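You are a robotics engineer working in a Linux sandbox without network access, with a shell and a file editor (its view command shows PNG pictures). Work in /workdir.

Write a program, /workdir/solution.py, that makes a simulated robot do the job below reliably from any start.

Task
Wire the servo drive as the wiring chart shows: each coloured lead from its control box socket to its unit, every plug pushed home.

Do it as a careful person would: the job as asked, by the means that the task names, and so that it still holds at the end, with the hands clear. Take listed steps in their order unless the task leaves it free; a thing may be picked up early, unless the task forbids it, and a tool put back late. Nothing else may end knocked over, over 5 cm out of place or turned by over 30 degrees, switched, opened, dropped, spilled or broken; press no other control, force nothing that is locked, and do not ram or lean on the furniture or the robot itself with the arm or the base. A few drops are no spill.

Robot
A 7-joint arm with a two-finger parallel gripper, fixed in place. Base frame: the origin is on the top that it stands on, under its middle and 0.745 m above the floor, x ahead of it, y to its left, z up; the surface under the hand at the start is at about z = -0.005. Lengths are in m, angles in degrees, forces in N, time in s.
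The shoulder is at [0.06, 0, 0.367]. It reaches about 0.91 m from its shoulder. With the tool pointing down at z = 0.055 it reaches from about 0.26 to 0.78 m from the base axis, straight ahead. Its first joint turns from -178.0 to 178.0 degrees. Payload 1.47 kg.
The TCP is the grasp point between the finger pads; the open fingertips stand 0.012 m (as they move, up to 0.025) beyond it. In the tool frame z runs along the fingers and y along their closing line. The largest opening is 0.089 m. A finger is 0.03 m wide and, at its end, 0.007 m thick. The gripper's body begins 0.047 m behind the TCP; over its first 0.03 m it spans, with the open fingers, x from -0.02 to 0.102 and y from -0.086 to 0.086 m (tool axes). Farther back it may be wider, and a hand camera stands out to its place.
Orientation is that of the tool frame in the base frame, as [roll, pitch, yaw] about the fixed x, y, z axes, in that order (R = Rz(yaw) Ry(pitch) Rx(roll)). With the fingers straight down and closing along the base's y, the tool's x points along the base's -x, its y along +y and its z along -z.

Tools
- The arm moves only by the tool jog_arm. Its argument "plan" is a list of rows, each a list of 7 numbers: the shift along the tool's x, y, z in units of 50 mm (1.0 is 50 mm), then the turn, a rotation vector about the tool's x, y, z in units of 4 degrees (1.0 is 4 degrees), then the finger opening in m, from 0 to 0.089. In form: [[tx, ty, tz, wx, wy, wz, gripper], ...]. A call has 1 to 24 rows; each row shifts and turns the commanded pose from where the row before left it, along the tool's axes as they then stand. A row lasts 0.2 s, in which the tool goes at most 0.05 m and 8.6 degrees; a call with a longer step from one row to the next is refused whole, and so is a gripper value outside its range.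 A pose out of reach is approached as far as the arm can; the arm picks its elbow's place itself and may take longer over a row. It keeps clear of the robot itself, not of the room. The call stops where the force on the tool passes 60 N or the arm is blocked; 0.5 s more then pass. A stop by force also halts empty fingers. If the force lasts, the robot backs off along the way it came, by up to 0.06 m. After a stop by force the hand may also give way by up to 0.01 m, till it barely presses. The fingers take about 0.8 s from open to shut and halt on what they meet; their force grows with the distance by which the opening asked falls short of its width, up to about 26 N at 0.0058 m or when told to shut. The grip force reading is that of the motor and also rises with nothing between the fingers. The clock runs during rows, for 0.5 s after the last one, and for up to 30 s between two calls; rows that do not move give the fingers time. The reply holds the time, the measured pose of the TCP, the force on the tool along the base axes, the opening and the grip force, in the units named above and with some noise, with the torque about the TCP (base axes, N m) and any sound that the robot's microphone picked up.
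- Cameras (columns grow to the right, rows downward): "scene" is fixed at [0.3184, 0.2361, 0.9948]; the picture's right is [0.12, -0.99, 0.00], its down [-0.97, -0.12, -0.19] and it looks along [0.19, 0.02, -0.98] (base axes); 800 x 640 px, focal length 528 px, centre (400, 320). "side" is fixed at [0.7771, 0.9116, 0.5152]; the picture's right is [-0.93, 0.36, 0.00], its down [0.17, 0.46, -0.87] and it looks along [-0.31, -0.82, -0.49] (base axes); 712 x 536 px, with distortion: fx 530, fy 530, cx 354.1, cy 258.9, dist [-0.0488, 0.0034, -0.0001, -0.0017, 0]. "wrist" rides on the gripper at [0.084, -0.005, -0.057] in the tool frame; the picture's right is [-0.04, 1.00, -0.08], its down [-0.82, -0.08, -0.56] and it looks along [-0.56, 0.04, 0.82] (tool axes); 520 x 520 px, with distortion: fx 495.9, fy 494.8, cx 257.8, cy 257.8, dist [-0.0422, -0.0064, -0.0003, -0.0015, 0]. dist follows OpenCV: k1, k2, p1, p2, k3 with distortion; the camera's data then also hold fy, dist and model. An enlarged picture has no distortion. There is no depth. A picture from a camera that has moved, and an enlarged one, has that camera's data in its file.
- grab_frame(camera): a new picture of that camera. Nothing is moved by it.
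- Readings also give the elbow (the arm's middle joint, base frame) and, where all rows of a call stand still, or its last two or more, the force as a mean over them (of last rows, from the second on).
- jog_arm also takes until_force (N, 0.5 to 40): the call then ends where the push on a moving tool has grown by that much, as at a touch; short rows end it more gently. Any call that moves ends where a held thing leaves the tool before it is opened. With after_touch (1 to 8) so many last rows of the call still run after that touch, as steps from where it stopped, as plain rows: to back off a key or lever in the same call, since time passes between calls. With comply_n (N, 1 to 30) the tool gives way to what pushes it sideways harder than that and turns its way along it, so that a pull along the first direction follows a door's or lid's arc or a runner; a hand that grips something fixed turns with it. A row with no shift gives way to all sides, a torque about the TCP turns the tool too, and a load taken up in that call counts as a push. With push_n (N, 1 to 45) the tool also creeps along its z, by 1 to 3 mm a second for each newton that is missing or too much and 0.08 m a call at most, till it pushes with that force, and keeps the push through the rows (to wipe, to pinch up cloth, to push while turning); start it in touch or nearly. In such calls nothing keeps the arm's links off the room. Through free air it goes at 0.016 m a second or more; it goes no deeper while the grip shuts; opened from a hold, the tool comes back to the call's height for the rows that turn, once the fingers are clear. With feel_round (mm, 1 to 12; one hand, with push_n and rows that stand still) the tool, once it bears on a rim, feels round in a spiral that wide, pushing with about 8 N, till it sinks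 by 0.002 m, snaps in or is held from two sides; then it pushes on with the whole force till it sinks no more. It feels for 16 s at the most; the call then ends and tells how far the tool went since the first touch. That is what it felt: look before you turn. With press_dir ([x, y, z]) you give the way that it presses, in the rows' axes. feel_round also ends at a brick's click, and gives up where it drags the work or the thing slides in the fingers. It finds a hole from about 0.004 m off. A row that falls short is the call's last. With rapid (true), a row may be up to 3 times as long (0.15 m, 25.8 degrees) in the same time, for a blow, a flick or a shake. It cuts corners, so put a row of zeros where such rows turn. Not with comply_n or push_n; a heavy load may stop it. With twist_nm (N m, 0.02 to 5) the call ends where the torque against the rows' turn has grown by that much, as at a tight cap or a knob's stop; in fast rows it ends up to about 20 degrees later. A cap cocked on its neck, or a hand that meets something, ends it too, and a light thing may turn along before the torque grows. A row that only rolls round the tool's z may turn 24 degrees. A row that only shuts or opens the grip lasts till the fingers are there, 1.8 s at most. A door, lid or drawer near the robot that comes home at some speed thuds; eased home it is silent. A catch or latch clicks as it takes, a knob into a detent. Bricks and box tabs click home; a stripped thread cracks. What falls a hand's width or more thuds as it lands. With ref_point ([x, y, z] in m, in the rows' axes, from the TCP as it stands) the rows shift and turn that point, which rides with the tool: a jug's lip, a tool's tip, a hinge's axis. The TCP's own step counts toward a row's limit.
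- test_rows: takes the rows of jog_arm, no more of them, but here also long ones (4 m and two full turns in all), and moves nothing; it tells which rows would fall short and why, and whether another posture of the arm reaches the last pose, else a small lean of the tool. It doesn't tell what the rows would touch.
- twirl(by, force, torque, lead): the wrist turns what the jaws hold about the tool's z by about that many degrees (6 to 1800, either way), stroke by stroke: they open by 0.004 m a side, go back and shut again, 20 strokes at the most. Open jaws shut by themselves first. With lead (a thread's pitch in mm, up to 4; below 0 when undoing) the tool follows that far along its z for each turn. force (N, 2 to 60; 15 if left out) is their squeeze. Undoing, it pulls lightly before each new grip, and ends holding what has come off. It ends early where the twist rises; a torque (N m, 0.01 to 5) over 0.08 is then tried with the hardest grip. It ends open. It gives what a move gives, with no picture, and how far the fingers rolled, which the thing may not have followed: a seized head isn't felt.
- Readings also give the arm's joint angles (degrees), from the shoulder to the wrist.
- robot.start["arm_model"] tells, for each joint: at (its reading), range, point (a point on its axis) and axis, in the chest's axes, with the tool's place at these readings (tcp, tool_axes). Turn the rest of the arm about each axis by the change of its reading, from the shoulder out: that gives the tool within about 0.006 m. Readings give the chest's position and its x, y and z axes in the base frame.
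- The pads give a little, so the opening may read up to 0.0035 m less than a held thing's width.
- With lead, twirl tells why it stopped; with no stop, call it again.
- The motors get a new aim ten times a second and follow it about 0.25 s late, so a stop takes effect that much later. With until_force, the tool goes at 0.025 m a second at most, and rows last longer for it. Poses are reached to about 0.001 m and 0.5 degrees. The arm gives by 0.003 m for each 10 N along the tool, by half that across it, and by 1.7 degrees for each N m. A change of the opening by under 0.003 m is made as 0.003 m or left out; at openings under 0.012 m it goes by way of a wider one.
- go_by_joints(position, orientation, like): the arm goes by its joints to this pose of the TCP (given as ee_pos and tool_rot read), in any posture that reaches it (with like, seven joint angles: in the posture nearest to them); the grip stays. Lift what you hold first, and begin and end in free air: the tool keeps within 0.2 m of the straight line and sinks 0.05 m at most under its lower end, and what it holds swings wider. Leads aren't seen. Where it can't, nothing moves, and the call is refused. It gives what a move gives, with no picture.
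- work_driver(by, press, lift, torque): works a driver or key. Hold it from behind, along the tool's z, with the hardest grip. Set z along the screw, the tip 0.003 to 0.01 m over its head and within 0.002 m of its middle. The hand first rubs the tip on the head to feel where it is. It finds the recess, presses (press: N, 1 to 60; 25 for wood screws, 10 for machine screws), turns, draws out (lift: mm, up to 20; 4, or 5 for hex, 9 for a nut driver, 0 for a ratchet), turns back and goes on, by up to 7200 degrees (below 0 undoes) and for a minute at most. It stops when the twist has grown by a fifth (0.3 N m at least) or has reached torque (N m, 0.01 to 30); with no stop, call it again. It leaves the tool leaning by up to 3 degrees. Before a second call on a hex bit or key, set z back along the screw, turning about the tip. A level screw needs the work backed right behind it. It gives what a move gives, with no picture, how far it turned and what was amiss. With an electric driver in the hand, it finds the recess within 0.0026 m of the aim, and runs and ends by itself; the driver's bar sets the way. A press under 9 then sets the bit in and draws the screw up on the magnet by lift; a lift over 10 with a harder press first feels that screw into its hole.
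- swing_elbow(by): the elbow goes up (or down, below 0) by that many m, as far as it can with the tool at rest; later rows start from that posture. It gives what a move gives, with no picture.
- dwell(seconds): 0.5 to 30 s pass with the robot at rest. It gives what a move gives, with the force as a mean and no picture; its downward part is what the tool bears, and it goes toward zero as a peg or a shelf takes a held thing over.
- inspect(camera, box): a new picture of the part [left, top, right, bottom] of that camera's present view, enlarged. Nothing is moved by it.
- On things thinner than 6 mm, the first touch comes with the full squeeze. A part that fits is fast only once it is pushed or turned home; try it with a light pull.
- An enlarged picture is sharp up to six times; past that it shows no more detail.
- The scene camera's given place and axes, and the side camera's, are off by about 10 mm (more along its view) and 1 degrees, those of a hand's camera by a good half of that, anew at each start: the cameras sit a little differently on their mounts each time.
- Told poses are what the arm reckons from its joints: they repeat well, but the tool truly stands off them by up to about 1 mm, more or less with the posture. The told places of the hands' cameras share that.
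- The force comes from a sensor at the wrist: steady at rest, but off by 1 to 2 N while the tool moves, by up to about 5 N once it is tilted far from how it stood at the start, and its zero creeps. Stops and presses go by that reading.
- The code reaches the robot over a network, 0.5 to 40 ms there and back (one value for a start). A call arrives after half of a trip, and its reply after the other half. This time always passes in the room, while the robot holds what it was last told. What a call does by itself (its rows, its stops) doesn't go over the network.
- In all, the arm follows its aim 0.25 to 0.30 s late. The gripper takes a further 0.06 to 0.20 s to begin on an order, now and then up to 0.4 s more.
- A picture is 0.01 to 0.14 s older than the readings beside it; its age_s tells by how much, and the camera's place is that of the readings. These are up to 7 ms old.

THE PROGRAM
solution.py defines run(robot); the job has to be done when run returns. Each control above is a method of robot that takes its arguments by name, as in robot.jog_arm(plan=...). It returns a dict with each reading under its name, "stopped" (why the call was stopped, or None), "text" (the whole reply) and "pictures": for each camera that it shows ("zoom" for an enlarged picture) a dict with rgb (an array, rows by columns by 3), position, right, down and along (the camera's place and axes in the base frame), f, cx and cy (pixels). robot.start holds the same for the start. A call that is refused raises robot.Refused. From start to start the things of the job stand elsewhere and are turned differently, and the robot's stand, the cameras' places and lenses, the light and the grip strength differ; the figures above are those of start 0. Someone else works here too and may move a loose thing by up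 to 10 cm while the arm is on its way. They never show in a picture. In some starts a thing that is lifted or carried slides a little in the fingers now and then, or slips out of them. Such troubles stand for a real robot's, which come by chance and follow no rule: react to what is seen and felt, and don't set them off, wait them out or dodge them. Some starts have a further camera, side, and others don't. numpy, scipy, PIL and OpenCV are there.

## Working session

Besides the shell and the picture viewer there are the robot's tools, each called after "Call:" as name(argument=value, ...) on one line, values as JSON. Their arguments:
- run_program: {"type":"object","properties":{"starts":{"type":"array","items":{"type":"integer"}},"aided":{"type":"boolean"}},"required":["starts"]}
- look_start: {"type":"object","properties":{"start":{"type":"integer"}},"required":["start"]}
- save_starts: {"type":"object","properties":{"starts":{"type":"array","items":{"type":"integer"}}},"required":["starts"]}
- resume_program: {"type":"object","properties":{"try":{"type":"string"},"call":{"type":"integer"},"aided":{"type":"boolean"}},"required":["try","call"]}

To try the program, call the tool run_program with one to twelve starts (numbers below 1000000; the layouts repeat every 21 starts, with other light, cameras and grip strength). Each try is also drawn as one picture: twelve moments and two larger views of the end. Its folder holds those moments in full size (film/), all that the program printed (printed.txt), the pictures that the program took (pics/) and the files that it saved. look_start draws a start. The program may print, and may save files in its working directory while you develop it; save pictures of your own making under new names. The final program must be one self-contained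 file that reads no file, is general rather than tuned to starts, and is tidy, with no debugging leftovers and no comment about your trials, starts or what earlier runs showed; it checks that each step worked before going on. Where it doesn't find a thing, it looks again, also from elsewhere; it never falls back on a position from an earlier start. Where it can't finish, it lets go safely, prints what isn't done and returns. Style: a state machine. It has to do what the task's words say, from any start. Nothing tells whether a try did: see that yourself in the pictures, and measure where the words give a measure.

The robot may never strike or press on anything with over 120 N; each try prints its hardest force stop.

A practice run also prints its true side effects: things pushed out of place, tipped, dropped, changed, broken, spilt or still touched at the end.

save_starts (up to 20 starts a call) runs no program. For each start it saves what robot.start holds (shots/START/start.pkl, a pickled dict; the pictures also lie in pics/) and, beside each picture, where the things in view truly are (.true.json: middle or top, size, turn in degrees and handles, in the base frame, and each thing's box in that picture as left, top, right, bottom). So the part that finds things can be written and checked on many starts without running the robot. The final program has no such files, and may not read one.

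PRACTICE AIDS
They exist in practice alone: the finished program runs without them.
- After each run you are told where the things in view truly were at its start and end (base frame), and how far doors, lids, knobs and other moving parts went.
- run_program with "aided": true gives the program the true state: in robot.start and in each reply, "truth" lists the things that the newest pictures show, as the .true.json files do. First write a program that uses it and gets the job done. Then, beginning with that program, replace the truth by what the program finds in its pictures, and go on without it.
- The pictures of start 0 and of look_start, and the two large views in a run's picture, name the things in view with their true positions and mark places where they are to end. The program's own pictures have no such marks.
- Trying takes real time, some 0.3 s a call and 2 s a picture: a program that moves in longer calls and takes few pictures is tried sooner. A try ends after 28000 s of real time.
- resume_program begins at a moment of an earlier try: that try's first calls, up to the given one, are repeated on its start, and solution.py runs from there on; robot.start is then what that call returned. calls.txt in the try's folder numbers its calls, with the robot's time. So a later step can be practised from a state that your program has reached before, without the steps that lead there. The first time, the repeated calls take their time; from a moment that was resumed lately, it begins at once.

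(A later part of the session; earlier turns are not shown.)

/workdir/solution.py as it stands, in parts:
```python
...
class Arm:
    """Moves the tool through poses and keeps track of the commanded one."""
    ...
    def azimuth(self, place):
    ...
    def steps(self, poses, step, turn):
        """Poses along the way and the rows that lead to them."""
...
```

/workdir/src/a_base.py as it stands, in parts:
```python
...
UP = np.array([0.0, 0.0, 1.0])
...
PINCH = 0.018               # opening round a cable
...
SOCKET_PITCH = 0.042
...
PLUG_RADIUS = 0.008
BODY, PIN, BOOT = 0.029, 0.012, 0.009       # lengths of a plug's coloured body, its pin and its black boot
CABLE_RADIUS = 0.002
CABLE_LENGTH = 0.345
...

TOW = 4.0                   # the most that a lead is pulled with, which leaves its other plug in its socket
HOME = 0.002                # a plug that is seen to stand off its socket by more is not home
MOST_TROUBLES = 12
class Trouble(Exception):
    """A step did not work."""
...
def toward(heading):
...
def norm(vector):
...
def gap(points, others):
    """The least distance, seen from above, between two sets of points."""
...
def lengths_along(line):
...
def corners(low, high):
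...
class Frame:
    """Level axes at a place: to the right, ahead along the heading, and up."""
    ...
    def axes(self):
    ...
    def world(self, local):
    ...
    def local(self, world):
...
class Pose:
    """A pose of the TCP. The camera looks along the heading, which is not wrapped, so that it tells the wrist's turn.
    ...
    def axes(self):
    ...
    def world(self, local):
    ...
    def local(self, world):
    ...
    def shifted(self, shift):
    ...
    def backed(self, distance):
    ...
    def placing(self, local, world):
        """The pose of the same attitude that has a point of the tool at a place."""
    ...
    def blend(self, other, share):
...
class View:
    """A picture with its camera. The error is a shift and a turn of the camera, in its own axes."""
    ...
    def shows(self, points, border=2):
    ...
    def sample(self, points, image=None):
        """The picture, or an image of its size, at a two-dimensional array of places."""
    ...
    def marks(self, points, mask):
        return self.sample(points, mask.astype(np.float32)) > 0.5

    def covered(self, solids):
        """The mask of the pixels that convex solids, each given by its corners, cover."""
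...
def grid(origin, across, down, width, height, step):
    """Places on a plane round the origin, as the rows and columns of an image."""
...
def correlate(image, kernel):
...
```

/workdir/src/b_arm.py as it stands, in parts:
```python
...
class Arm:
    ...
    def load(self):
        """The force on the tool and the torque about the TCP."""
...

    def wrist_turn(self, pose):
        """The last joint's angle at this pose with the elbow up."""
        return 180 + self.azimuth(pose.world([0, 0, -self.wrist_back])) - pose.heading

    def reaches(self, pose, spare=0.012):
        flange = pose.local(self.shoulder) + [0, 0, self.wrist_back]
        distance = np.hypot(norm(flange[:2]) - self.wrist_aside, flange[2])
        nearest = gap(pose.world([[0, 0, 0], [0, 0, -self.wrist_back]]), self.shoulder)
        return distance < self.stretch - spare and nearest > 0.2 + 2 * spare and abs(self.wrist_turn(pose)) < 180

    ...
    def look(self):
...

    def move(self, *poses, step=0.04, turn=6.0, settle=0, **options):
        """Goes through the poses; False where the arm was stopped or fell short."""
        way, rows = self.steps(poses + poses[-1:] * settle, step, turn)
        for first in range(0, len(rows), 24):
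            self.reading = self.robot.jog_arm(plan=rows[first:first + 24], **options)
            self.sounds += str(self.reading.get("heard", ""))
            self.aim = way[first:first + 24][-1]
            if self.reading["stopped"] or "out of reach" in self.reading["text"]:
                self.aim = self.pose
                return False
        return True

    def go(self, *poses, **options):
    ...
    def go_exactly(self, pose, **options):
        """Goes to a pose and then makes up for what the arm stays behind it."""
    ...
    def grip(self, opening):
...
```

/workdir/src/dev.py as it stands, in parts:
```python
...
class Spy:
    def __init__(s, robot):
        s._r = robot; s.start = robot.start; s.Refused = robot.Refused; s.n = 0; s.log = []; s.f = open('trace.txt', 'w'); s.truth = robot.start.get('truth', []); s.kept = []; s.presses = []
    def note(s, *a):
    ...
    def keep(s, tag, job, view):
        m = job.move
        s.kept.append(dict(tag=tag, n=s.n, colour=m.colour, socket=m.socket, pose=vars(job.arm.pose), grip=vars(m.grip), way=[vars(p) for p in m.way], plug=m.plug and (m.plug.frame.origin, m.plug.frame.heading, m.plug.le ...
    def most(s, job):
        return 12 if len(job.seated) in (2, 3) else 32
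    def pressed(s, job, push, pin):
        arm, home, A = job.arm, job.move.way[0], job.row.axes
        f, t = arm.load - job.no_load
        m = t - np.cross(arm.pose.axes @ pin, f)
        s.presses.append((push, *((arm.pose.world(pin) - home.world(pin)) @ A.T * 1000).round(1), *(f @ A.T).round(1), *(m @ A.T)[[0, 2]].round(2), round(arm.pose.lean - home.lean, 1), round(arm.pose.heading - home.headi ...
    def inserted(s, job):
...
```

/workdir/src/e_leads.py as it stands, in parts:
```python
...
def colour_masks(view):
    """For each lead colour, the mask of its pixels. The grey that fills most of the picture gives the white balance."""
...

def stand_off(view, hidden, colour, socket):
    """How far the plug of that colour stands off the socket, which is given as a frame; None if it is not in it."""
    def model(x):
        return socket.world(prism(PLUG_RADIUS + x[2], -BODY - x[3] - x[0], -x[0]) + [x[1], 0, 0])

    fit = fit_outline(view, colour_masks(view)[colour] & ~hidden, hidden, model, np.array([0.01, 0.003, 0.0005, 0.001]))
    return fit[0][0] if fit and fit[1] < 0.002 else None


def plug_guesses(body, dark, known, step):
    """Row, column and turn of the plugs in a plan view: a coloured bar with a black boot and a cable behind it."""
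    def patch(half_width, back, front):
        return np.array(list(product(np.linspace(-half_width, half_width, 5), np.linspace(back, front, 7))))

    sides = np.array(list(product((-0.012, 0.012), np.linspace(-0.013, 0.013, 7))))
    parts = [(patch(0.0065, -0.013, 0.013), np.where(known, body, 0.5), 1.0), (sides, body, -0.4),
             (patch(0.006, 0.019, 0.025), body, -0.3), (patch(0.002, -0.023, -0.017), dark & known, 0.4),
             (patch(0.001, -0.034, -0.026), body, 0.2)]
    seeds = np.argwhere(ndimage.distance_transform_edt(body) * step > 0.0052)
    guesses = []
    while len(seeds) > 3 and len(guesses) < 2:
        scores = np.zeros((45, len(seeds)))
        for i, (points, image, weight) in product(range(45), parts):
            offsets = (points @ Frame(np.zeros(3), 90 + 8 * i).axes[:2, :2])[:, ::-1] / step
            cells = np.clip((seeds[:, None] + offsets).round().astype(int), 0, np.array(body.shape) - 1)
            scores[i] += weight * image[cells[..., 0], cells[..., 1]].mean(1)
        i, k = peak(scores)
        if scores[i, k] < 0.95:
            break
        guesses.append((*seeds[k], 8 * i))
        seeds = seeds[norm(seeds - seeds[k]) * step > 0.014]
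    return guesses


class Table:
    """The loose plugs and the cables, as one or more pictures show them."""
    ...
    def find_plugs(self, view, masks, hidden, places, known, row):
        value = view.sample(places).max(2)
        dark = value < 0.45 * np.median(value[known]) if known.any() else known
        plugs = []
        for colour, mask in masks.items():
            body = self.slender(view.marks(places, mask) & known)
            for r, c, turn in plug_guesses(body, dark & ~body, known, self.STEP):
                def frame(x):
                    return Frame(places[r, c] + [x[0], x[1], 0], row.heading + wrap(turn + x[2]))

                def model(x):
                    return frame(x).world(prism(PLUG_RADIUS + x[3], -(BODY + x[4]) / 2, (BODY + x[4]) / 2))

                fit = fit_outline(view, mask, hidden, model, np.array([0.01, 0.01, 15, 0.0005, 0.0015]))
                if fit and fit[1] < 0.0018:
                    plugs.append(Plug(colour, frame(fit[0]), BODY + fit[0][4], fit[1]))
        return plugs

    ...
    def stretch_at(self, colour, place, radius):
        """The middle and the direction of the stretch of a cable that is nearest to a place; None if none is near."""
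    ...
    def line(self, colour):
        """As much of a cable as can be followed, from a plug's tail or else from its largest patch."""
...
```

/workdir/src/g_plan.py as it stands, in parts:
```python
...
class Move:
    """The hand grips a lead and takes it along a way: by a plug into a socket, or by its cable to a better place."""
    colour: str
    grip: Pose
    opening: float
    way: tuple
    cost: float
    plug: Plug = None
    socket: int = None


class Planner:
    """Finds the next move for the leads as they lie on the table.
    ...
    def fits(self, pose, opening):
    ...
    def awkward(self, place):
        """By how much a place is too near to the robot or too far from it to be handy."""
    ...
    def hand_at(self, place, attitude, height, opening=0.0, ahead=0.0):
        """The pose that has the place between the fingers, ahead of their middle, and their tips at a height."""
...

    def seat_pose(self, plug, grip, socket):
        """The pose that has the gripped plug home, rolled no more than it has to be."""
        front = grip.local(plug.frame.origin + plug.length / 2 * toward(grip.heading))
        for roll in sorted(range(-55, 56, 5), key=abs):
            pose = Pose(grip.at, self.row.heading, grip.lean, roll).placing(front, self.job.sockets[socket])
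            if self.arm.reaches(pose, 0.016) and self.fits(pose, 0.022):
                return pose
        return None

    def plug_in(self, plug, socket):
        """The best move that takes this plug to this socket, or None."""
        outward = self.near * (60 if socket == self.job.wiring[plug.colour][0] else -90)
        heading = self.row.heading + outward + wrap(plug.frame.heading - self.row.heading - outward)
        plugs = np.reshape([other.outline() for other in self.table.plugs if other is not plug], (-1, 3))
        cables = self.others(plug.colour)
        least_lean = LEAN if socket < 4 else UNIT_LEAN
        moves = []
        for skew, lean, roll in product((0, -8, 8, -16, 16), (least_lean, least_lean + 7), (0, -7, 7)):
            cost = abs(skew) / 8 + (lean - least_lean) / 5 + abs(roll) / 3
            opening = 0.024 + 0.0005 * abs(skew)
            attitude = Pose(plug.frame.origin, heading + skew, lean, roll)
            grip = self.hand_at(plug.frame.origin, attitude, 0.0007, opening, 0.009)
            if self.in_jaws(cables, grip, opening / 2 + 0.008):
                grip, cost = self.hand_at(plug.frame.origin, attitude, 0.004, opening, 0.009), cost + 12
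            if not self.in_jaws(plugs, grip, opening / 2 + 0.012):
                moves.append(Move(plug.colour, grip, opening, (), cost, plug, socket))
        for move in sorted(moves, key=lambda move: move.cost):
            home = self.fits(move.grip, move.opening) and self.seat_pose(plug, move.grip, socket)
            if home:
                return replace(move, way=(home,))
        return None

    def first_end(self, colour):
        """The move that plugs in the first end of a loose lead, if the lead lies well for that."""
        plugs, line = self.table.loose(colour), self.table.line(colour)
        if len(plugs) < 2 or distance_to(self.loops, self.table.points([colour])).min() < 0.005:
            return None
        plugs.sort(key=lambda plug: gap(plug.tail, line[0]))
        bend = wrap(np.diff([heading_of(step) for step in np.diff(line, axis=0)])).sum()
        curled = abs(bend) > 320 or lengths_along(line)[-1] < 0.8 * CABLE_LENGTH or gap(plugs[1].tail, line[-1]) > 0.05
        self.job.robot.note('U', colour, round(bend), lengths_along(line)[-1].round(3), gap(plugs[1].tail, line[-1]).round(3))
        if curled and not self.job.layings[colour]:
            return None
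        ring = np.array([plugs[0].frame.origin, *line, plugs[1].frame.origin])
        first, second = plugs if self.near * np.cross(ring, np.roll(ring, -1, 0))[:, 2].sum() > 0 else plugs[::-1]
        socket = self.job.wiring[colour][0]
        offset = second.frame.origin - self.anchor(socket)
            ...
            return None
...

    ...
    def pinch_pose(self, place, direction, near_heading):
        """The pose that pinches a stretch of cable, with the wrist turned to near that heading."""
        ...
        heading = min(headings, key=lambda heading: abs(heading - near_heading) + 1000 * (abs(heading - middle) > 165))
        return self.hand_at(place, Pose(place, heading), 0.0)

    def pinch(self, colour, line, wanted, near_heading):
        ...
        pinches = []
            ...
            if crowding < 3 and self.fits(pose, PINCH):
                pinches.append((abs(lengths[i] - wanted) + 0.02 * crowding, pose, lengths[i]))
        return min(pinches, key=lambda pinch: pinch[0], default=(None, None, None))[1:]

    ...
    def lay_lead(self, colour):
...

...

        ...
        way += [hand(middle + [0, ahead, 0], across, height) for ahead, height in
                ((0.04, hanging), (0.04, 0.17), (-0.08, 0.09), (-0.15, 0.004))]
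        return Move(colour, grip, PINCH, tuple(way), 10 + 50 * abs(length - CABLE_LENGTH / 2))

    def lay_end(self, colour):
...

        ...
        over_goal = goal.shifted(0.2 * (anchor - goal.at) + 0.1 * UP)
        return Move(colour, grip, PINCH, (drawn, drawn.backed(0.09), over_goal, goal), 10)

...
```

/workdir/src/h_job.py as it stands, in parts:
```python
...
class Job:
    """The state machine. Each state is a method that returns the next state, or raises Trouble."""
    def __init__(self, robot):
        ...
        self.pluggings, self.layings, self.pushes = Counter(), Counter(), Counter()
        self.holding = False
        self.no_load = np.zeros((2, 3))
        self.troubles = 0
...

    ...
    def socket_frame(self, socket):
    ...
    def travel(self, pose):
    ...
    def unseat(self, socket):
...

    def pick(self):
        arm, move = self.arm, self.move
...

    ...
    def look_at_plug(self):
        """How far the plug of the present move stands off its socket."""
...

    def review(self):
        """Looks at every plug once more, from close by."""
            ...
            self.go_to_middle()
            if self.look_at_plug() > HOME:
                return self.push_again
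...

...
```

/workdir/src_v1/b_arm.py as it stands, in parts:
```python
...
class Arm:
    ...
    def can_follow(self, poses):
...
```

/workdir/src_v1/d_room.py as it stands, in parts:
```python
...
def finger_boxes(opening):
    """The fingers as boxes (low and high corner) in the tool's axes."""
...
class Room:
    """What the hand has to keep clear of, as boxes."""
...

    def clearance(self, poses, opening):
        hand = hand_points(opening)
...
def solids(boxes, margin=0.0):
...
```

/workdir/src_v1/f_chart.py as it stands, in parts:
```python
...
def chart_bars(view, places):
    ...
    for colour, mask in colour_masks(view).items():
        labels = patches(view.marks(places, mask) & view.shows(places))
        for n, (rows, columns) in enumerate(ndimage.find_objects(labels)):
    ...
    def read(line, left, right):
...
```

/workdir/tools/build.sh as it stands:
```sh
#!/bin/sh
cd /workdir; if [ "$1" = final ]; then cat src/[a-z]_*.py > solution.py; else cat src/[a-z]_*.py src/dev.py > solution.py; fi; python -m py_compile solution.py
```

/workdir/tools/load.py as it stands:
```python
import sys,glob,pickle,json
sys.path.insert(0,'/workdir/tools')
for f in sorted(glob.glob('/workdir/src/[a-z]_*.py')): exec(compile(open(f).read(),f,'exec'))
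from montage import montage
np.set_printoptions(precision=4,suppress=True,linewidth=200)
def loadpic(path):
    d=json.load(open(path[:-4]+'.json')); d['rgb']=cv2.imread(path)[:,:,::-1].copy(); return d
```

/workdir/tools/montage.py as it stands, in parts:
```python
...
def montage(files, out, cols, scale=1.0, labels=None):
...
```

View /tmp/m.png

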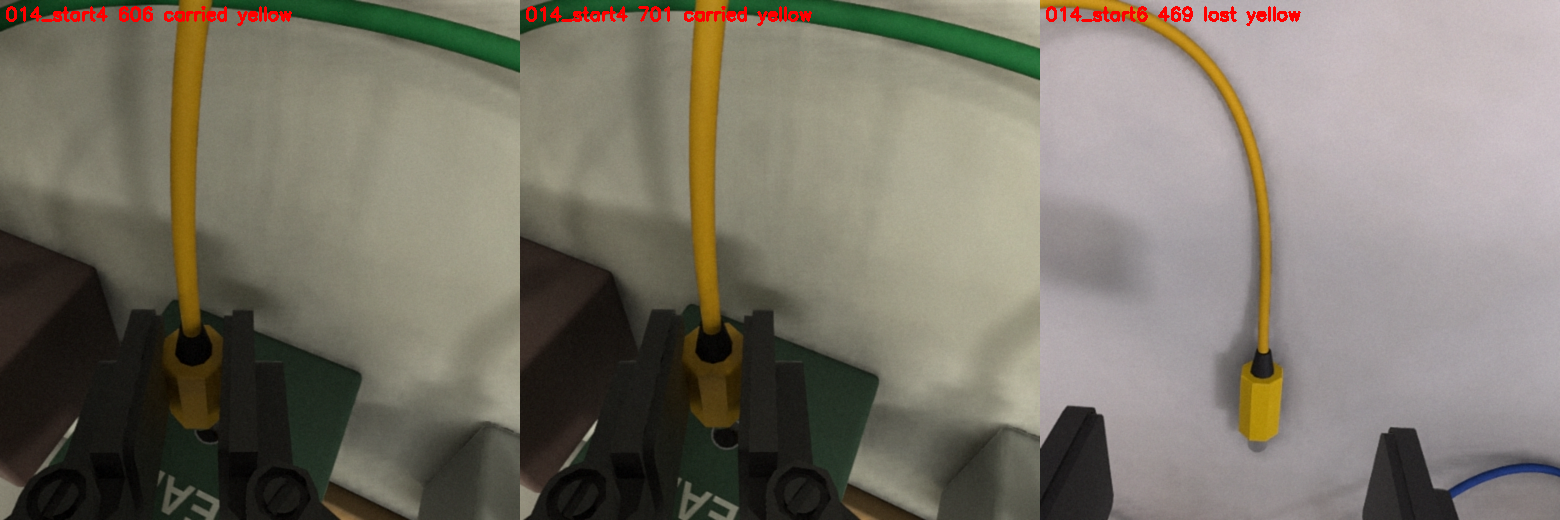

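```bash
cd /workdir && cat > tools/off.py <<'E'
exec(open('/workdir/tools/load.py').read())
class Fake:
    def __init__(s,start): s.start=start
    def note(s,*a): print(*a)
def restore(d,n):
    K=pickle.load(open(f'/workdir/runs/{d}/kept.pkl','rb'))
    T=[k for k in K if k['tag']=='table' and k['n']<=n][-1]
    st=[k for k in K if k['tag']=='start']
    st=st[0]['start'] if st else pickle.load(open(f"/workdir/shots/{d.split('start')[1]}/start.pkl",'rb'))
    job=Job(Fake(st)); job.row=Frame(**T['row']); job.sockets=T['sockets']; job.wiring=T['wiring']; job.arm.camera_error=T['err']
    job.room=Room(job.row,[job.row.local(job.sockets[i])[0] for i in range(4,8)]); job.room.table=T['z']
    job.seated={s:None for s in T['seated']}
    for s in job.seated: job.room.plugs[s]=(job.socket_frame(s),(-PLUG_RADIUS,-BODY-BOOT,-PLUG_RADIUS),(PLUG_RADIUS,0,PLUG_RADIUS))
    def table(): return Table([(View(p,T['err']),h) for p,h in T['views']],job.row,job.room,job.row.world([0,-.2,0]),1.04,.56)
    return job,table,{k['n']:k for k in K}
def close(job,k):
    view=View(k['picture'],k['err']); P=Pose(**k['pose'])
    hand=view.covered([P.world(corners(*b)) for b in finger_boxes(k['width']-.004)[:6]])
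    return view,hand,Table([(view,hand)],job.row,job.room,k['grip']['at'],.24,.24)
E
cat > /tmp/d.py <<'E'
exec(open('/workdir/tools/off.py').read())
job,table,K=restore('014_start6',469); k=K[469]
view,hand,t=close(job,k); print(t.plugs,k['plug'])
P=Planner(job,t); print([P.plug_in(p,3) for p in t.plugs])
E
python /tmp/d.py
```

```text
[Plug(colour='yellow', frame=Frame(origin=array([ 0.5046, -0.2671,  0.0007]), heading=np.float64(73.28746651385524)), length=np.float64(0.024302025079492452), miss=0.0003136649331437389)] None
[Move(colour='yellow', grip=Pose(at=array([ 0.5017, -0.277 ,  0.0191]), heading=np.float64(73.28746651385524), lean=4.0, roll=0), opening=0.024, way=(Pose(at=array([ 0.5915, -0.2029,  0.0535]), heading=np.float64(41.29537734008073), lean=4.0, roll=0),), cost=0.0, plug=Plug(colour='yellow', frame=Frame(origin=array([ 0.5046, -0.2671,  0.0007]), heading=np.float64(73.28746651385524)), length=np.float64(0.024302025079492452), miss=0.0003136649331437389), socket=3)]
```

```bash
cd /workdir && cat > /tmp/d.py <<'E'
exec(open('/workdir/tools/off.py').read())
job,table,K=restore('014_start6',469); k=K[469]
view,hand,t=close(job,k); g=Pose(**k['grip']); print(g, job.arm.wrist_turn(g))
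P=Planner(job,t); s=t.stretch_at('yellow',g.at,.02); print(s, gap(t.cables['yellow'],g.at)); 
if s: q=P.pinch_pose(*s,g.heading); print(q,P.fits(q,PINCH))
import matplotlib
E
python /tmp/d.py; cat > /tmp/d2.py <<'E'
exec(open('/workdir/tools/off.py').read())
rows=[]
for d in ('014_start2','014_start4','014_start6','014_start10'):
    job,table,K=restore(d,9999)
    scale=gap(job.sockets[0],job.sockets[3])/3/SOCKET_PITCH
    out=[]
    for k in K.values():
        if k['tag']!='seated': continue
        view=View(k['picture'],k['err']); S=job.socket_frame(k['socket'])
        T=[t for t in k['truth'] if t['name'].startswith(k['colour']) and 'plug' in t['name']]
        t=min(T,key=lambda t:norm(np.array(t['centre'])-S.origin))
        depths=np.arange(.018,.05,.0002)
        places=S.world([[[a,-x,.0045] for x in depths] for a in (-.001,0,.001)])
        m=view.marks(places,colour_masks(view)[k['colour']]).mean(0)
        ch=np.ptp(view.sample(places),axis=2).mean(0)
        sc=np.correlate(m,np.r_[np.ones(40),-2*np.ones(20)])
        off=depths[sc.argmax()+40]-BODY*scale
        out.append(f"{k['colour']}{k['socket']} {off*1000:.1f}/{-S.local(t['centre'])[1]*1000-14*scale:.1f} ({sc.max():.0f})")
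        rows.append(view.sample(S.world([[[a,-x,.0045] for x in depths] for a in np.arange(-.01,.01,.0002)]))[:,:,::-1].copy())
    print(d,'; '.join(out))
montage(rows,'/tmp/m.png',10)
E
python /tmp/d2.py
```

```text
Pose(at=array([ 0.4914, -0.3097,  0.0177]), heading=71.82074034761716, lean=0.0, roll=0.0) 72.51128083195597
None inf
014_start2 blue1 1.2/0.6 (40); blue5 5.0/5.5 (37); red0 5.8/6.1 (38); red0 6.0/6.1 (40); red0 0.0/0.0 (40); red4 1.0/-0.3 (39); yellow6 1.6/-0.0 (39); yellow3 0.8/0.5 (39); green7 -0.2/0.7 (40); green2 -0.2/0.1 (40); blue1 1.0/0.6 (39); blue5 5.0/5.5 (28); red0 -0.2/0.0 (39); red4 1.4/-0.3 (39); yellow6 1.6/-0.0 (39); yellow3 0.8/0.5 (39); green7 0.6/0.7 (37); green2 -0.2/0.1 (40)
014_start4 blue5 0.4/0.3 (39); blue1 6.8/5.4 (40); blue1 6.4/5.4 (39); blue1 6.0/4.0 (39); blue1 6.2/4.0 (39); blue1 0.4/-0.2 (40); green2 6.0/5.6 (40); green2 5.8/5.6 (39); green2 6.0/4.2 (39); green2 6.2/4.2 (40); green2 -0.2/-0.0 (39); green7 2.2/0.5 (35); red4 0.2/0.8 (39); red0 0.6/-0.5 (40); yellow3 1.6/0.9 (39); yellow6 1.0/1.0 (39); blue5 0.6/0.3 (39); blue1 0.4/-0.2 (39); green2 -0.2/-0.0 (40); green7 2.0/0.5 (32); red4 1.0/0.7 (38); red0 0.6/-0.5 (39); yellow3 1.6/0.9 (39); yellow6 1.2/1.0 (40)
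014_start6 blue1 -0.0/0.4 (39); blue5 5.2/5.1 (40); red0 4.0/3.9 (40); red0 3.8/3.9 (39); red0 0.6/-0.3 (40); red4 -0.4/0.6 (37); green7 1.0/-1.0 (40); yellow6 0.6/-0.5 (39); yellow3 -0.8/-1.0 (39); blue1 0.6/-0.3 (39); blue5 5.2/5.1 (38); red0 0.4/-0.3 (39); red4 -0.0/0.6 (37); green7 0.2/-0.9 (37); green2 0.8/1.1 (40); yellow6 0.6/-0.5 (40); yellow3 -0.8/-1.0 (39)
014_start10 blue1 0.3/-0.9 (40); blue5 5.1/4.0 (39); green7 7.3/6.0 (39); green7 7.5/6.0 (40); green2 -0.1/-0.7 (40); red0 -0.5/-0.0 (39)Traceback (most recent call last):
  File "/tmp/d.py", line 6, in <module>
    import matplotlib
ModuleNotFoundError: No module named 'matplotlib'
```

View /tmp/m.png

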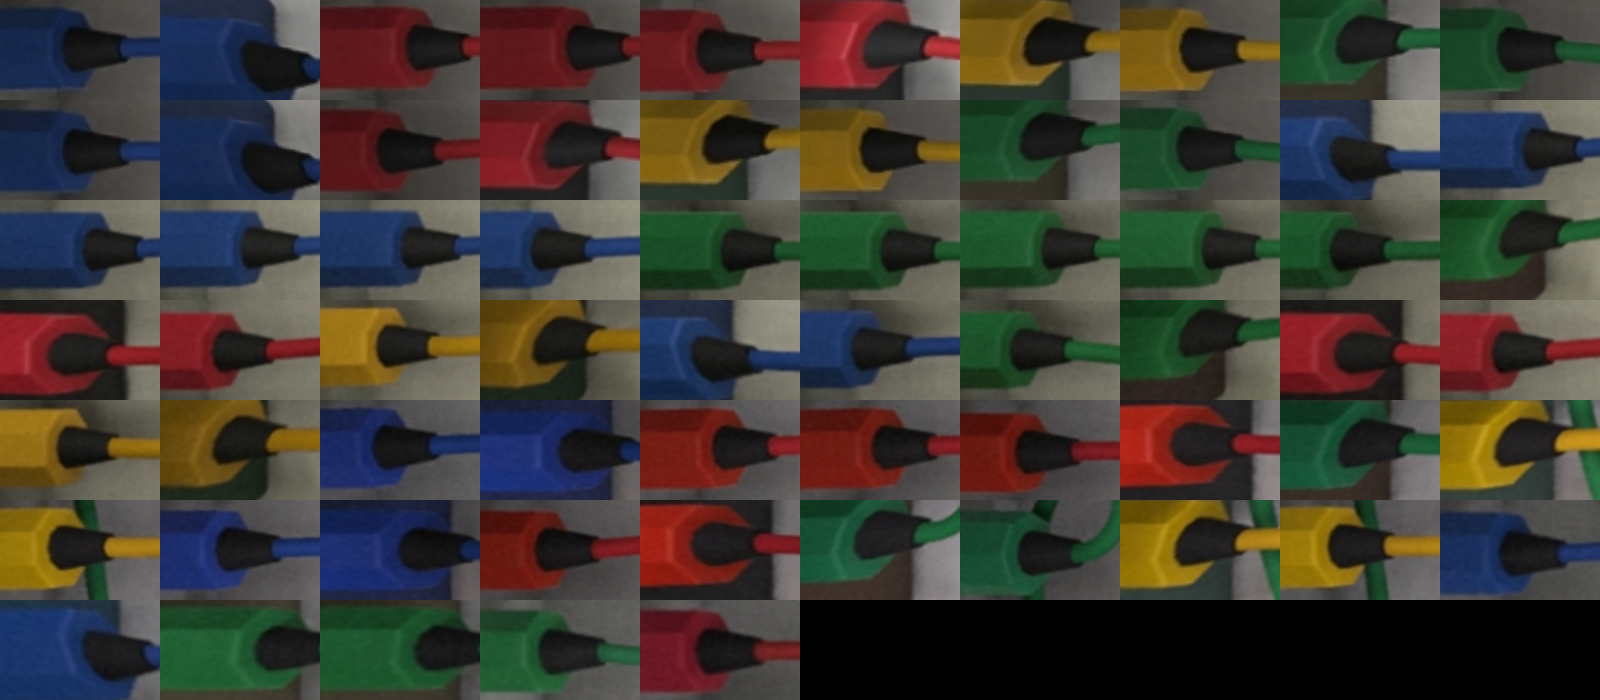

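```bash
cd /workdir && cat > /tmp/d.py <<'E'
exec(open('/workdir/tools/off.py').read())
job,table,K=restore('014_start6',469); k=K[469]
view,hand,t=close(job,k)
m=colour_masks(view)
print({c:(m[c].sum(),t.masks[c].sum()) for c in m})
hidden = hand | view.covered(solids(job.room.bodies + list(job.room.plugs.values()), 0.003))
montage([view.rgb[:,:,::-1].copy(),m['yellow'].astype(np.uint8)*255,hidden.astype(np.uint8)*255],'/tmp/m.png',3)
E
python /tmp/d.py
```

```text
{'red': (np.int64(0), np.int64(0)), 'yellow': (np.int64(8741), np.int64(0)), 'green': (np.int64(0), np.int64(0)), 'blue': (np.int64(1007), np.int64(0))}
```

View /tmp/m.png

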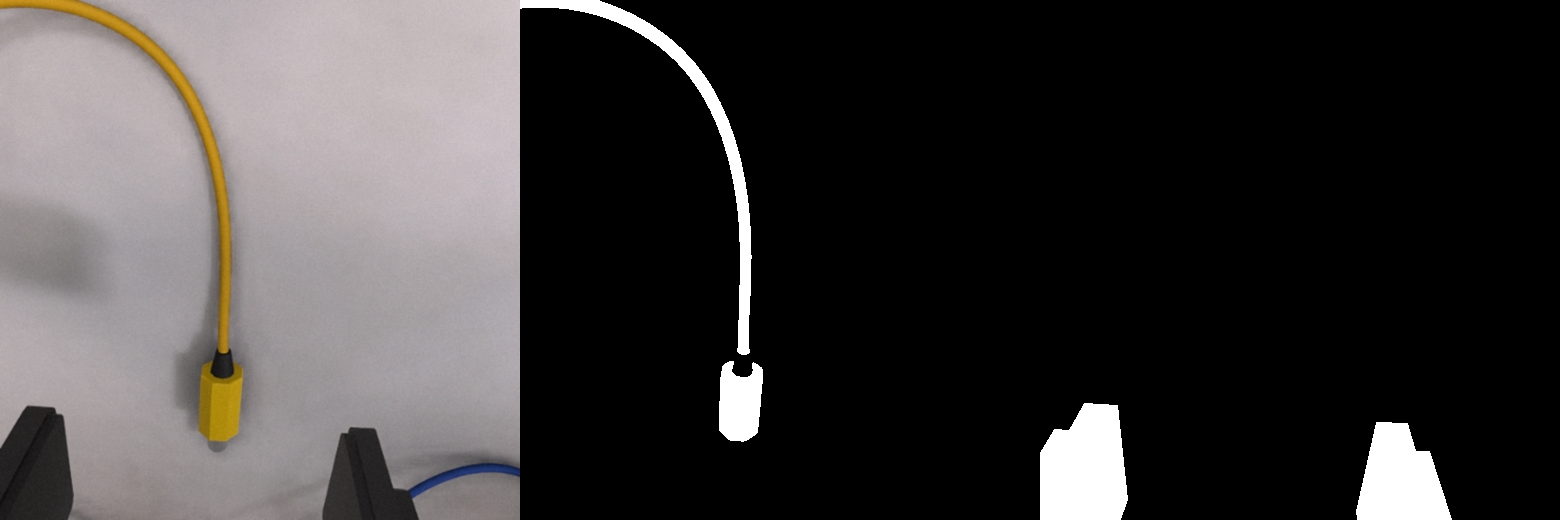

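```bash
cd /workdir && python - <<'E'
p='src/a_base.py'; s=open(p).read()
s=s.replace("return self.sample(points, mask.astype(np.float32)) > 0.5","return (self.sample(points, mask.astype(np.float32)) > 0.5) & self.shows(points)")
s=s.replace("CABLE_RADIUS = 0.002","BOOT_RADIUS, CABLE_RADIUS = 0.0045, 0.002").replace("HOME = 0.002 ","HOME = 0.0025").replace("TOW = 4.0","TOW = 5.0")
open(p,'w').write(s)
p='src/f_chart.py'; s=open(p).read()
s=s.replace("view.marks(places, mask) & view.shows(places)","view.marks(places, mask)")
open(p,'w').write(s)
p='src/e_leads.py'; s=open(p).read()
a=s.index('def stand_off'); b=s.index('def plug_guesses')
s=s[:a]+'''def plug_reach(view, colour, socket):
    """How far from a socket, given as a frame, a plug's coloured body meets its black boot; None without a plug."""
    step = 0.0002
    places = grid(socket.world([0, -0.035, BOOT_RADIUS]), -socket.axes[1], socket.axes[0], 0.036, 0.005, step)
    coloured = view.marks(places, colour_masks(view)[colour]).mean(0) > 0.7
    score = np.correlate(coloured, np.repeat([1 / 40, -1 / 20], [40, 20]))
    return -socket.local(places[0, score.argmax() + 40])[1] if score.max() > 0.5 else None


'''+s[b:]
open(p,'w').write(s)
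E
cat > /tmp/exp.py <<'E'

import pickle
def run(robot):
    K=pickle.load(open('/workdir/runs/014_start10/kept.pkl','rb'))
    k=[k for k in K if k['n']==427][0]
    class R: pass
    r=R(); r.start=pickle.load(open('/workdir/shots/10/start.pkl','rb'))
    arm=Arm(r); arm.robot=robot; arm.aim=Pose(**k['pose']); arm.opening=0
    home=Pose(**k['way'][0]); ahead=toward(home.heading)
    print(arm.aim,home)
    for roll,lean in ((25,12),(-25,12),(0,19),(40,12),(0,4)):
      for lift in (.085,.15):
        for out in (0,.1):
            h=replace(home,roll=roll,lean=lean); before=h.shifted(-.02*ahead)
            a=arm.aim.backed(lift); b=before.backed(lift-.04)
            mid=a.blend(b,.5); mid=mid.shifted(out*toward(arm.azimuth(mid.at)))
            rows=arm.steps([a,mid,b,before,h],.1,25)[1]
            t=robot.test_rows(plan=rows)
            print(roll,lean,lift,out,len(rows),t['text'][:330].replace('\n',' | '))
    print({k:v for k,v in t.items() if k!='pictures'})
E
cat src/[a-z]_*.py /tmp/exp.py > solution.py; grep -n "" runs/014_start10/calls.txt | sed -n 424,430p | cut -c1-150
```

```text
424:424 878.4 s jog_arm
425:425 879.5 s jog_arm
426:426 880.9 s jog_arm
427:427 881.0 s grab_frame
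428:428 885.0 s jog_arm
429:429 895.6 s jog_arm
430:430 896.4 s jog_arm
```

Call:
resume_program(try="014_start10", call=426)

```text
start 10: the program ran to its end; ended at 882 s after 20 calls; force stops 0; side effects: drive red lead a is still touched; picture: runs/015_start10/film.png
truly, at the start (base frame, m): red lead middle [0.672, 0.214, 0.001]; red plug middle [0.609, 0.317, 0.007], turned 2.0 degrees; red plug middle [0.728, 0.321, 0.007], turned 2.0 degrees; blue lead middle [0.306, 0.077, 0.001]; blue plug middle [0.183, 0.103, 0.007], turned 44.0 degrees; blue plug middle [0.292, 0.207, 0.007], turned 40.0 degrees; green lead middle [0.464, 0.126, 0.001]; green plug middle [0.392, 0.21, 0.007], turned 12.0 degrees; green plug middle [0.472, 0.242, 0.007], turned 14.0 degrees; yellow lead middle [0.804, -0.005, 0.001]; yellow plug middle [0.686, 0.048, 0.007], turned 50.0 degrees; yellow plug middle [0.838, 0.127, 0.007], turned 9.0 degrees; wiring chart middle [0.535, 0.482, 0.202], turned -2.0 degrees; binding reel middle [0.069, 0.558, 0.011], turned -12.0 degrees
truly, at the end (base frame, m): red lead middle [0.429, 0.125, 0.012]; red plug middle [0.307, 0.068, 0.007], turned 72.0 degrees; red plug middle [0.432, 0.293, 0.043], turned -4.0 degrees; blue lead middle [0.391, 0.194, 0.019]; blue plug middle [0.327, 0.296, 0.043], turned -5.0 degrees; blue plug middle [0.476, 0.29, 0.043], turned -4.0 degrees; green lead middle [0.645, 0.198, 0.026]; green plug middle [0.519, 0.288, 0.043], turned -4.0 degrees; green plug middle [0.782, 0.27, 0.043], turned -4.0 degrees; yellow lead middle [0.82, -0.038, 0.001]; yellow plug middle [0.675, -0.103, 0.007], turned 100.0 degrees; yellow plug middle [0.838, 0.127, 0.007], turned 9.0 degrees
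Pose(at=array([0.3192, 0.0639, 0.0272]), heading=np.float64(162.0793795614128), lean=np.float64(11.900017608006463), roll=np.float64(-0.09785089639784093)) Pose(at=array([0.20387498, 0.29656073, 0.06092205]), heading=np.float64(86.23092616495093), lean=12.0, roll=-25)
25 12 0.085 0 7 every row is in reach
25 12 0.085 0.1 7 every row is in reach
25 12 0.15 0 9 every row is in reach
25 12 0.15 0.1 9 every row is in reach
-25 12 0.085 0 7 would fall short: row 5, 6, 7 (row 5: the arm would meet the robot's body; short by 0.022 m and 7.0 degrees; another posture of the arm reaches the last pose)
-25 12 0.085 0.1 7 would fall short: row 5, 6, 7 (row 5: the arm would meet the robot's body; short by 0.027 m and 7.0 degrees; another posture of the arm reaches the last pose)
-25 12 0.15 0 9 would fall short: row 4, 5, 6, 7, 8, 9 (row 4: joint 4 at its end (1 is at the shoulder); short by 0.009 m and 3.0 degrees; another posture of the arm reaches the last pose)
-25 12 0.15 0.1 9 would fall short: row 6, 7, 8, 9 (row 6: the arm would meet the robot's body; short by 0.077 m and 17.0 degrees; another posture of the arm reaches the last pose)
0 19 0.085 0 7 every row is in reach
0 19 0.085 0.1 7 every row is in reach
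0 19 0.15 0 9 every row is in reach
0 19 0.15 0.1 9 every row is in reach
40 12 0.085 0 7 every row is in reach
40 12 0.085 0.1 7 every row is in reach
40 12 0.15 0 9 every row is in reach
40 12 0.15 0.1 9 every row is in reach
0 4 0.085 0 7 every row is in reach
0 4 0.085 0.1 7 every row is in reach
0 4 0.15 0 9 every row is in reach
0 4 0.15 0.1 9 every row is in reach
{'stopped': None, 'text': 'every row is in reach', 'every row is in reach': ''}
```

```bash
cd /workdir && python - <<'E'
p='src/g_plan.py'; s=open(p).read()
s=s.replace('''    """The hand grips a lead and takes it along a way: by a plug into a socket, or by its cable to a better place."""
    colour: str
    grip: Pose
    opening: float
    way: tuple
    cost: float
    plug: Plug = None
    socket: int = None
''','''    """The hand grips a lead and takes it by its cable along a way, or by a plug into a socket.
    The homes are the poses that have the plug home, the best one first."""
    colour: str
    grip: Pose
    opening: float
    cost: float
    way: tuple = ()
    plug: Plug = None
    socket: int = None
    homes: tuple = ()
''')
a=s.index('    def seat_pose'); b=s.index('    def plug_in')
s=s[:a]+'''    def homes(self, plug, grip, socket):
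        """The poses that have the gripped plug home. Little roll and a wrist at an easy distance are best."""
        front = grip.local(plug.frame.origin + plug.length / 2 * toward(grip.heading))
        poses = [Pose(grip.at, self.row.heading, grip.lean, roll).placing(front, self.job.sockets[socket])
                 for roll in range(-55, 56, 5)]
        poses.sort(key=lambda pose: abs(pose.roll) + 100 * abs(gap(self.arm.wrist(pose), self.arm.shoulder) - 0.5))
        return tuple(pose for pose in poses if self.arm.reaches(pose, 0.016) and self.fits(pose, 0.022))

'''+s[b:]
s=s.replace("Move(plug.colour, grip, opening, (), cost, plug, socket)","Move(plug.colour, grip, opening, cost, plug=plug, socket=socket)")
s=s.replace('''            home = self.fits(move.grip, move.opening) and self.seat_pose(plug, move.grip, socket)
            if home:
                return replace(move, way=(home,))''','''            homes = self.fits(move.grip, move.opening) and self.homes(plug, move.grip, socket)
            if homes:
                return replace(move, homes=homes)''')
s=s.replace("tuple(way), 10 + 50 * abs(length - CABLE_LENGTH / 2))","10 + 50 * abs(length - CABLE_LENGTH / 2), tuple(way))")
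s=s.replace("(drawn, drawn.backed(0.09), over_goal, goal), 10)","10, (drawn, drawn.backed(0.09), over_goal, goal))")
s=s.replace('''        curled = abs(bend) > 320 or lengths_along(line)[-1] < 0.8 * CABLE_LENGTH or gap(plugs[1].tail, line[-1]) > 0.05
        self.job.robot.note('U', colour, round(bend), lengths_along(line)[-1].round(3), gap(plugs[1].tail, line[-1]).round(3))
        if curled and not self.job.layings[colour]:''','''        plain = abs(bend) < 270 and lengths_along(line)[-1] > 0.93 * CABLE_LENGTH and gap(plugs[1].tail, line[-1]) < 0.02
        if not plain and self.job.layings[colour] < 2:''')
s=s.replace("return self.hand_at(place, Pose(place, heading), 0.0)","return self.hand_at(place, Pose(place, heading), 0.0005)")
s=s.replace("pinches.append((abs(lengths[i] - wanted) + 0.02 * crowding, pose, lengths[i]))","cost = abs(lengths[i] - wanted) + 0.02 * crowding + 2 * self.awkward(line[i])\n                pinches.append((cost, pose, lengths[i]))")
s=s.replace("(-0.15, 0.004))]","(-0.16, 0.004))]")
open(p,'w').write(s)

p='src/b_arm.py'; s=open(p).read()
s=s.replace('''    def wrist_turn(self''','''    def wrist(self, pose):
        return pose.backed(self.wrist_back).at

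    def wrist_turn(self''').replace("self.azimuth(pose.world([0, 0, -self.wrist_back]))","self.azimuth(self.wrist(pose))").replace("gap(pose.world([[0, 0, 0], [0, 0, -self.wrist_back]]), self.shoulder)","gap([pose.at, self.wrist(pose)], self.shoulder)").replace("nearest > 0.2 + 2 * spare","nearest > 0.23 + spare")
s=s.replace('''    def move(self''','''    def can_follow(self, *poses):
        return "would fall short" not in self.robot.test_rows(plan=self.steps(poses, 0.1, 25)[1][:24])["text"]

    def move(self''')
open(p,'w').write(s)

p='src/h_job.py'; s=open(p).read()
a=s.index('    def pick(self'); b=s.index('    def review(self')
s=s[:a]+'''    def take(self, grip, opening, closed=0.0):
        """Comes down along the fingers to a pose and closes them."""
        arm = self.arm
        arm.opening = opening
        arm.go(grip.backed(0.05), settle=4)
        self.no_load = arm.load
        arm.move(grip.backed(0.001), step=0.004, until_force=4)
        if norm(arm.pose.at - grip.at) > 0.006:
            self.robot.keep('met', self, arm.look())
            raise Trouble("the fingers met something")
        arm.go_exactly(grip)
        arm.grip(closed)

    def pick(self):
        self.take(self.move.grip, self.move.opening)
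        self.robot.keep('gripped', self, self.arm.look())
        self.check_hold()
        return self.carry if self.move.plug else self.lay_out

    def check_hold(self):
        least, most = (0.012, 0.0185) if self.move.plug else (0.0008, 0.0055)
        self.holding = least < self.arm.width < most
        if not self.holding:
            raise Trouble(f"the fingers don't hold the lead {self.arm.width}")

    def tow(self, *poses):
        """Takes the held lead as near to each pose as the arm gets. It goes on after a tug that does not last."""
        arm = self.arm
        for pose in poses:
            for tries_left in (2, 1, 0):
                arm.move(pose, step=0.02, until_force=TOW)
                self.check_hold()
                if not arm.reading["stopped"]:
                    break
                if norm(arm.load[0] - self.no_load[0]) > 2 or not tries_left:
                    raise Trouble("the lead has caught on something")

    def lay_out(self):
        arm, move = self.arm, self.move
        self.tow(arm.aim.backed(0.006), *move.way)
        if arm.aim.at[2] > move.way[-1].at[2] + 0.01:
            raise Trouble("the arm fell short")
        self.laid, self.pluggings[move.colour] = move.colour, 0
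        self.let_go()
        return self.survey

    def carry(self):
        """Takes the plug to its socket, allowing for where it has come to sit between the fingers."""
        arm, move = self.arm, self.move
        middle = np.r_[move.plug.frame.origin[:2], self.room.table + arm.width / 2]
        front = arm.pose.local(middle + move.plug.length / 2 * toward(arm.pose.heading)) * [1, 0, 1]
        for home in move.homes:
            home = home.placing(front, self.sockets[move.socket])
            before = home.shifted(-(PIN + 0.008) * self.row.axes[1])
            way = arm.aim.backed(0.085), before.backed(0.045), before
            if arm.can_follow(*way, home):
                self.move = replace(move, homes=(home,))
                self.tow(*way)
                self.robot.keep('carried', self, arm.look())
                return self.find_hole
        raise Trouble("the arm can't take the plug to its socket from here")

    def short_of_home(self):
        return (self.move.homes[0].at - self.arm.pose.at) @ self.row.axes[1]

    def press(self, push):
        """One step toward pushing the plug with that force, giving way to what pushes or tilts its pin."""
        arm, home = self.arm, self.move.homes[0]
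        right, ahead, _ = self.row.axes
        pin = home.local(self.sockets[self.move.socket] + 0.7 * PIN * ahead)
        force, torque = arm.load - self.no_load
        tilt = 7.0 * (torque - np.cross(arm.pose.axes @ pin, force))
        error = force + push * ahead
        attitude = replace(arm.aim, heading=np.clip(arm.aim.heading + tilt[2], home.heading - 6, home.heading + 6),
                           lean=np.clip(arm.aim.lean + tilt @ right, home.lean - 4, home.lean + 10))
        shift = 0.00025 * (error + (error @ ahead) * ahead)
        arm.move(attitude.placing(pin, arm.aim.world(pin) + shift), step=0.002, settle=3)
        self.robot.pressed(self, push, pin)
        if arm.width < 0.002:
            self.check_hold()

    def find_hole(self):
        """Tries the pin where the hole is expected, going by the plugs so far, and then round it, till it goes in."""
        arm, home = self.arm, self.move.homes[0]
        right, ahead, _ = self.row.axes
        rings = [(0.0, 0)] + [(0.0023, angle) for angle in (90, 270, 30, 150, 330, 210)]
        rings += [(0.0043, angle) for angle in (90, 60, 120, 270)]
        arm.sounds = ""
        for radius, angle in rings:
            across, up = radius * toward(angle)[:2] + np.median(self.offsets, 0)
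            target = home.shifted(across * right + up * UP)
            arm.go_exactly(target.shifted(-(PIN + 0.008) * ahead), step=0.004)
            self.no_load = arm.load
            arm.move(target, step=0.002, until_force=3)
            arm.move(arm.aim, settle=2)
            touch = self.short_of_home()
            for push in (6, 9, 12, 14, 14):
                self.press(push)
                if self.short_of_home() < max(touch - 0.0025, PIN / 2):
                    self.offsets.append(self.row.axes[::2] @ (arm.pose.at - home.at))
                    return self.push_home
            print('not in', self.robot.n, self.move.colour, self.move.socket, round(touch, 4), end='; ')
            arm.go(arm.pose.shifted(-0.005 * ahead), step=0.003)
            self.check_hold()
        raise Trouble("the pin does not find the hole")

    def push(self, most):
        """Pushes harder and harder till the plug snaps in, and eases off again."""
        for push in [*range(16, most + 1, 4), most]:
            if "snap" not in self.arm.sounds and self.short_of_home() > -PIN / 2:
                self.press(push)
        self.arm.move(self.arm.pose, step=0.002, settle=2)
        self.press(2)
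        self.press(0)
        self.robot.inserted(self)

    def push_home(self):
        move = self.move
        self.seated[move.socket], self.holding = move, False
        self.room.add_plug(move.socket, self.socket_frame(move.socket))
        self.push(self.robot.most(self))
        self.let_go()
        return self.check_plug

    def stand_off(self):
        """Looks how far the plug of the present move stands off its socket."""
        move = self.move
        self.arm.opening = 0.06
        for height in (0.075, 0.11):
            self.travel(move.homes[0].backed(height))
            view = self.arm.look()
            reach = plug_reach(view, move.colour, self.socket_frame(move.socket))
            self.robot.keep('seated', self, view); self.robot.note('OFF', move.colour, move.socket, reach and round(1000 * (reach - BODY * gap(self.sockets[0], self.sockets[3]) / (3 * SOCKET_PITCH)), 1))
            if reach:
                return reach - BODY * gap(self.sockets[0], self.sockets[3]) / (3 * SOCKET_PITCH)
        self.unseat(move.socket)
        raise Trouble(f"the {move.colour} plug is not in its socket")

    def check_plug(self):
        move = self.move
        if self.stand_off() > HOME:
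            return self.push_again
        self.laid, self.pluggings[move.colour], self.layings[move.colour] = None, 0, 0
        return self.survey

    def push_again(self):
        """Grips a plug that is not home anew and pushes it: by its body, and next time from behind its shoulder.
        The third time it is given up, to be drawn out and laid down."""
        arm, move = self.arm, self.move
        ahead = self.row.axes[1]
        self.troubles += 1
        self.pushes[move.socket] += 1
        print('push again', self.robot.n, move.colour, move.socket)
        behind, closed = (0.026, 0.0105) if self.pushes[move.socket] == 2 else (0.0, 0.0)
        self.take(move.homes[0].shifted(-(self.stand_off() + behind) * ahead), 0.024, closed)
        if self.pushes[move.socket] > 2:
            self.check_hold()
            self.unseat(move.socket)
            raise Trouble(f"the {move.colour} plug does not go home")
        arm.sounds = ""
        for push in (4, 8, 12):
            self.press(push)
        self.push(44)
        arm.move(arm.aim.shifted(-behind / 6 * ahead))
        self.let_go()
        return self.check_plug

    def let_go(self):
        self.holding = False
        self.arm.grip(max(0.024, self.arm.opening))
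        self.arm.move(self.arm.aim.backed(0.06), step=0.02, until_force=TOW)

    # States that begin anew, or end.

    def recover(self):
        """Lays a held lead back where it was taken, or else where it is, and gets the hand clear."""
        arm, move = self.arm, self.move
        arm.move(arm.pose, step=0.002)
        if self.holding:
            way = [move.grip.backed(0.003)]
            if move.plug and gap(arm.aim.at, move.homes[0].at) < 2 * PIN:
                out = arm.aim.shifted((self.short_of_home() - 2 * PIN) * self.row.axes[1])
                arm.move(out, step=0.003)
                way = [out.backed(0.045), move.grip.backed(0.085)] + way
            if not arm.move(*way, step=0.02, until_force=TOW):
                arm.move(arm.aim.shifted((way[-1].at - arm.aim.at) * UP), step=0.004, until_force=TOW)
        if self.holding or arm.aim.at[2] < 0.12:
            self.let_go()
        return self.fresh_start if self.troubles < MOST_TROUBLES else self.report

'''+s[b:]
s=s.replace("if self.look_at_plug() > HOME","if self.stand_off() > HOME")
s=s.replace("        self.holding = False\n        self.no_load","        self.offsets = [(0.0, 0.0005)]      # how far right of and over their reckoned places the holes were felt\n        self.holding = False\n        self.no_load")
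open(p,'w').write(s)
p='src/d_room.py'; s=open(p).read()
s=s.replace('''    def clearance(self''','''    def add_plug(self, socket, frame):
        self.plugs[socket] = frame, (-PLUG_RADIUS, -BODY - BOOT, -PLUG_RADIUS), (PLUG_RADIUS, 0, PLUG_RADIUS)

    def clearance(self''')
open(p,'w').write(s)
p='src/dev.py'; s=open(p).read()
s=s.replace("move.way[0]","move.homes[0]").replace("for p in m.way]","for p in m.way + m.homes[:1]]").replace("len(job.seated) in (2, 3)","len(job.seated) in (2,)")
s=s.replace("s.kept = [];","s.kept = [dict(tag='start', n=-1, start={**robot.start, 'pictures': {'wrist': robot.start['pictures']['wrist']}})];")
open(p,'w').write(s)
E
tools/build.sh
```

```text
(no output)
```

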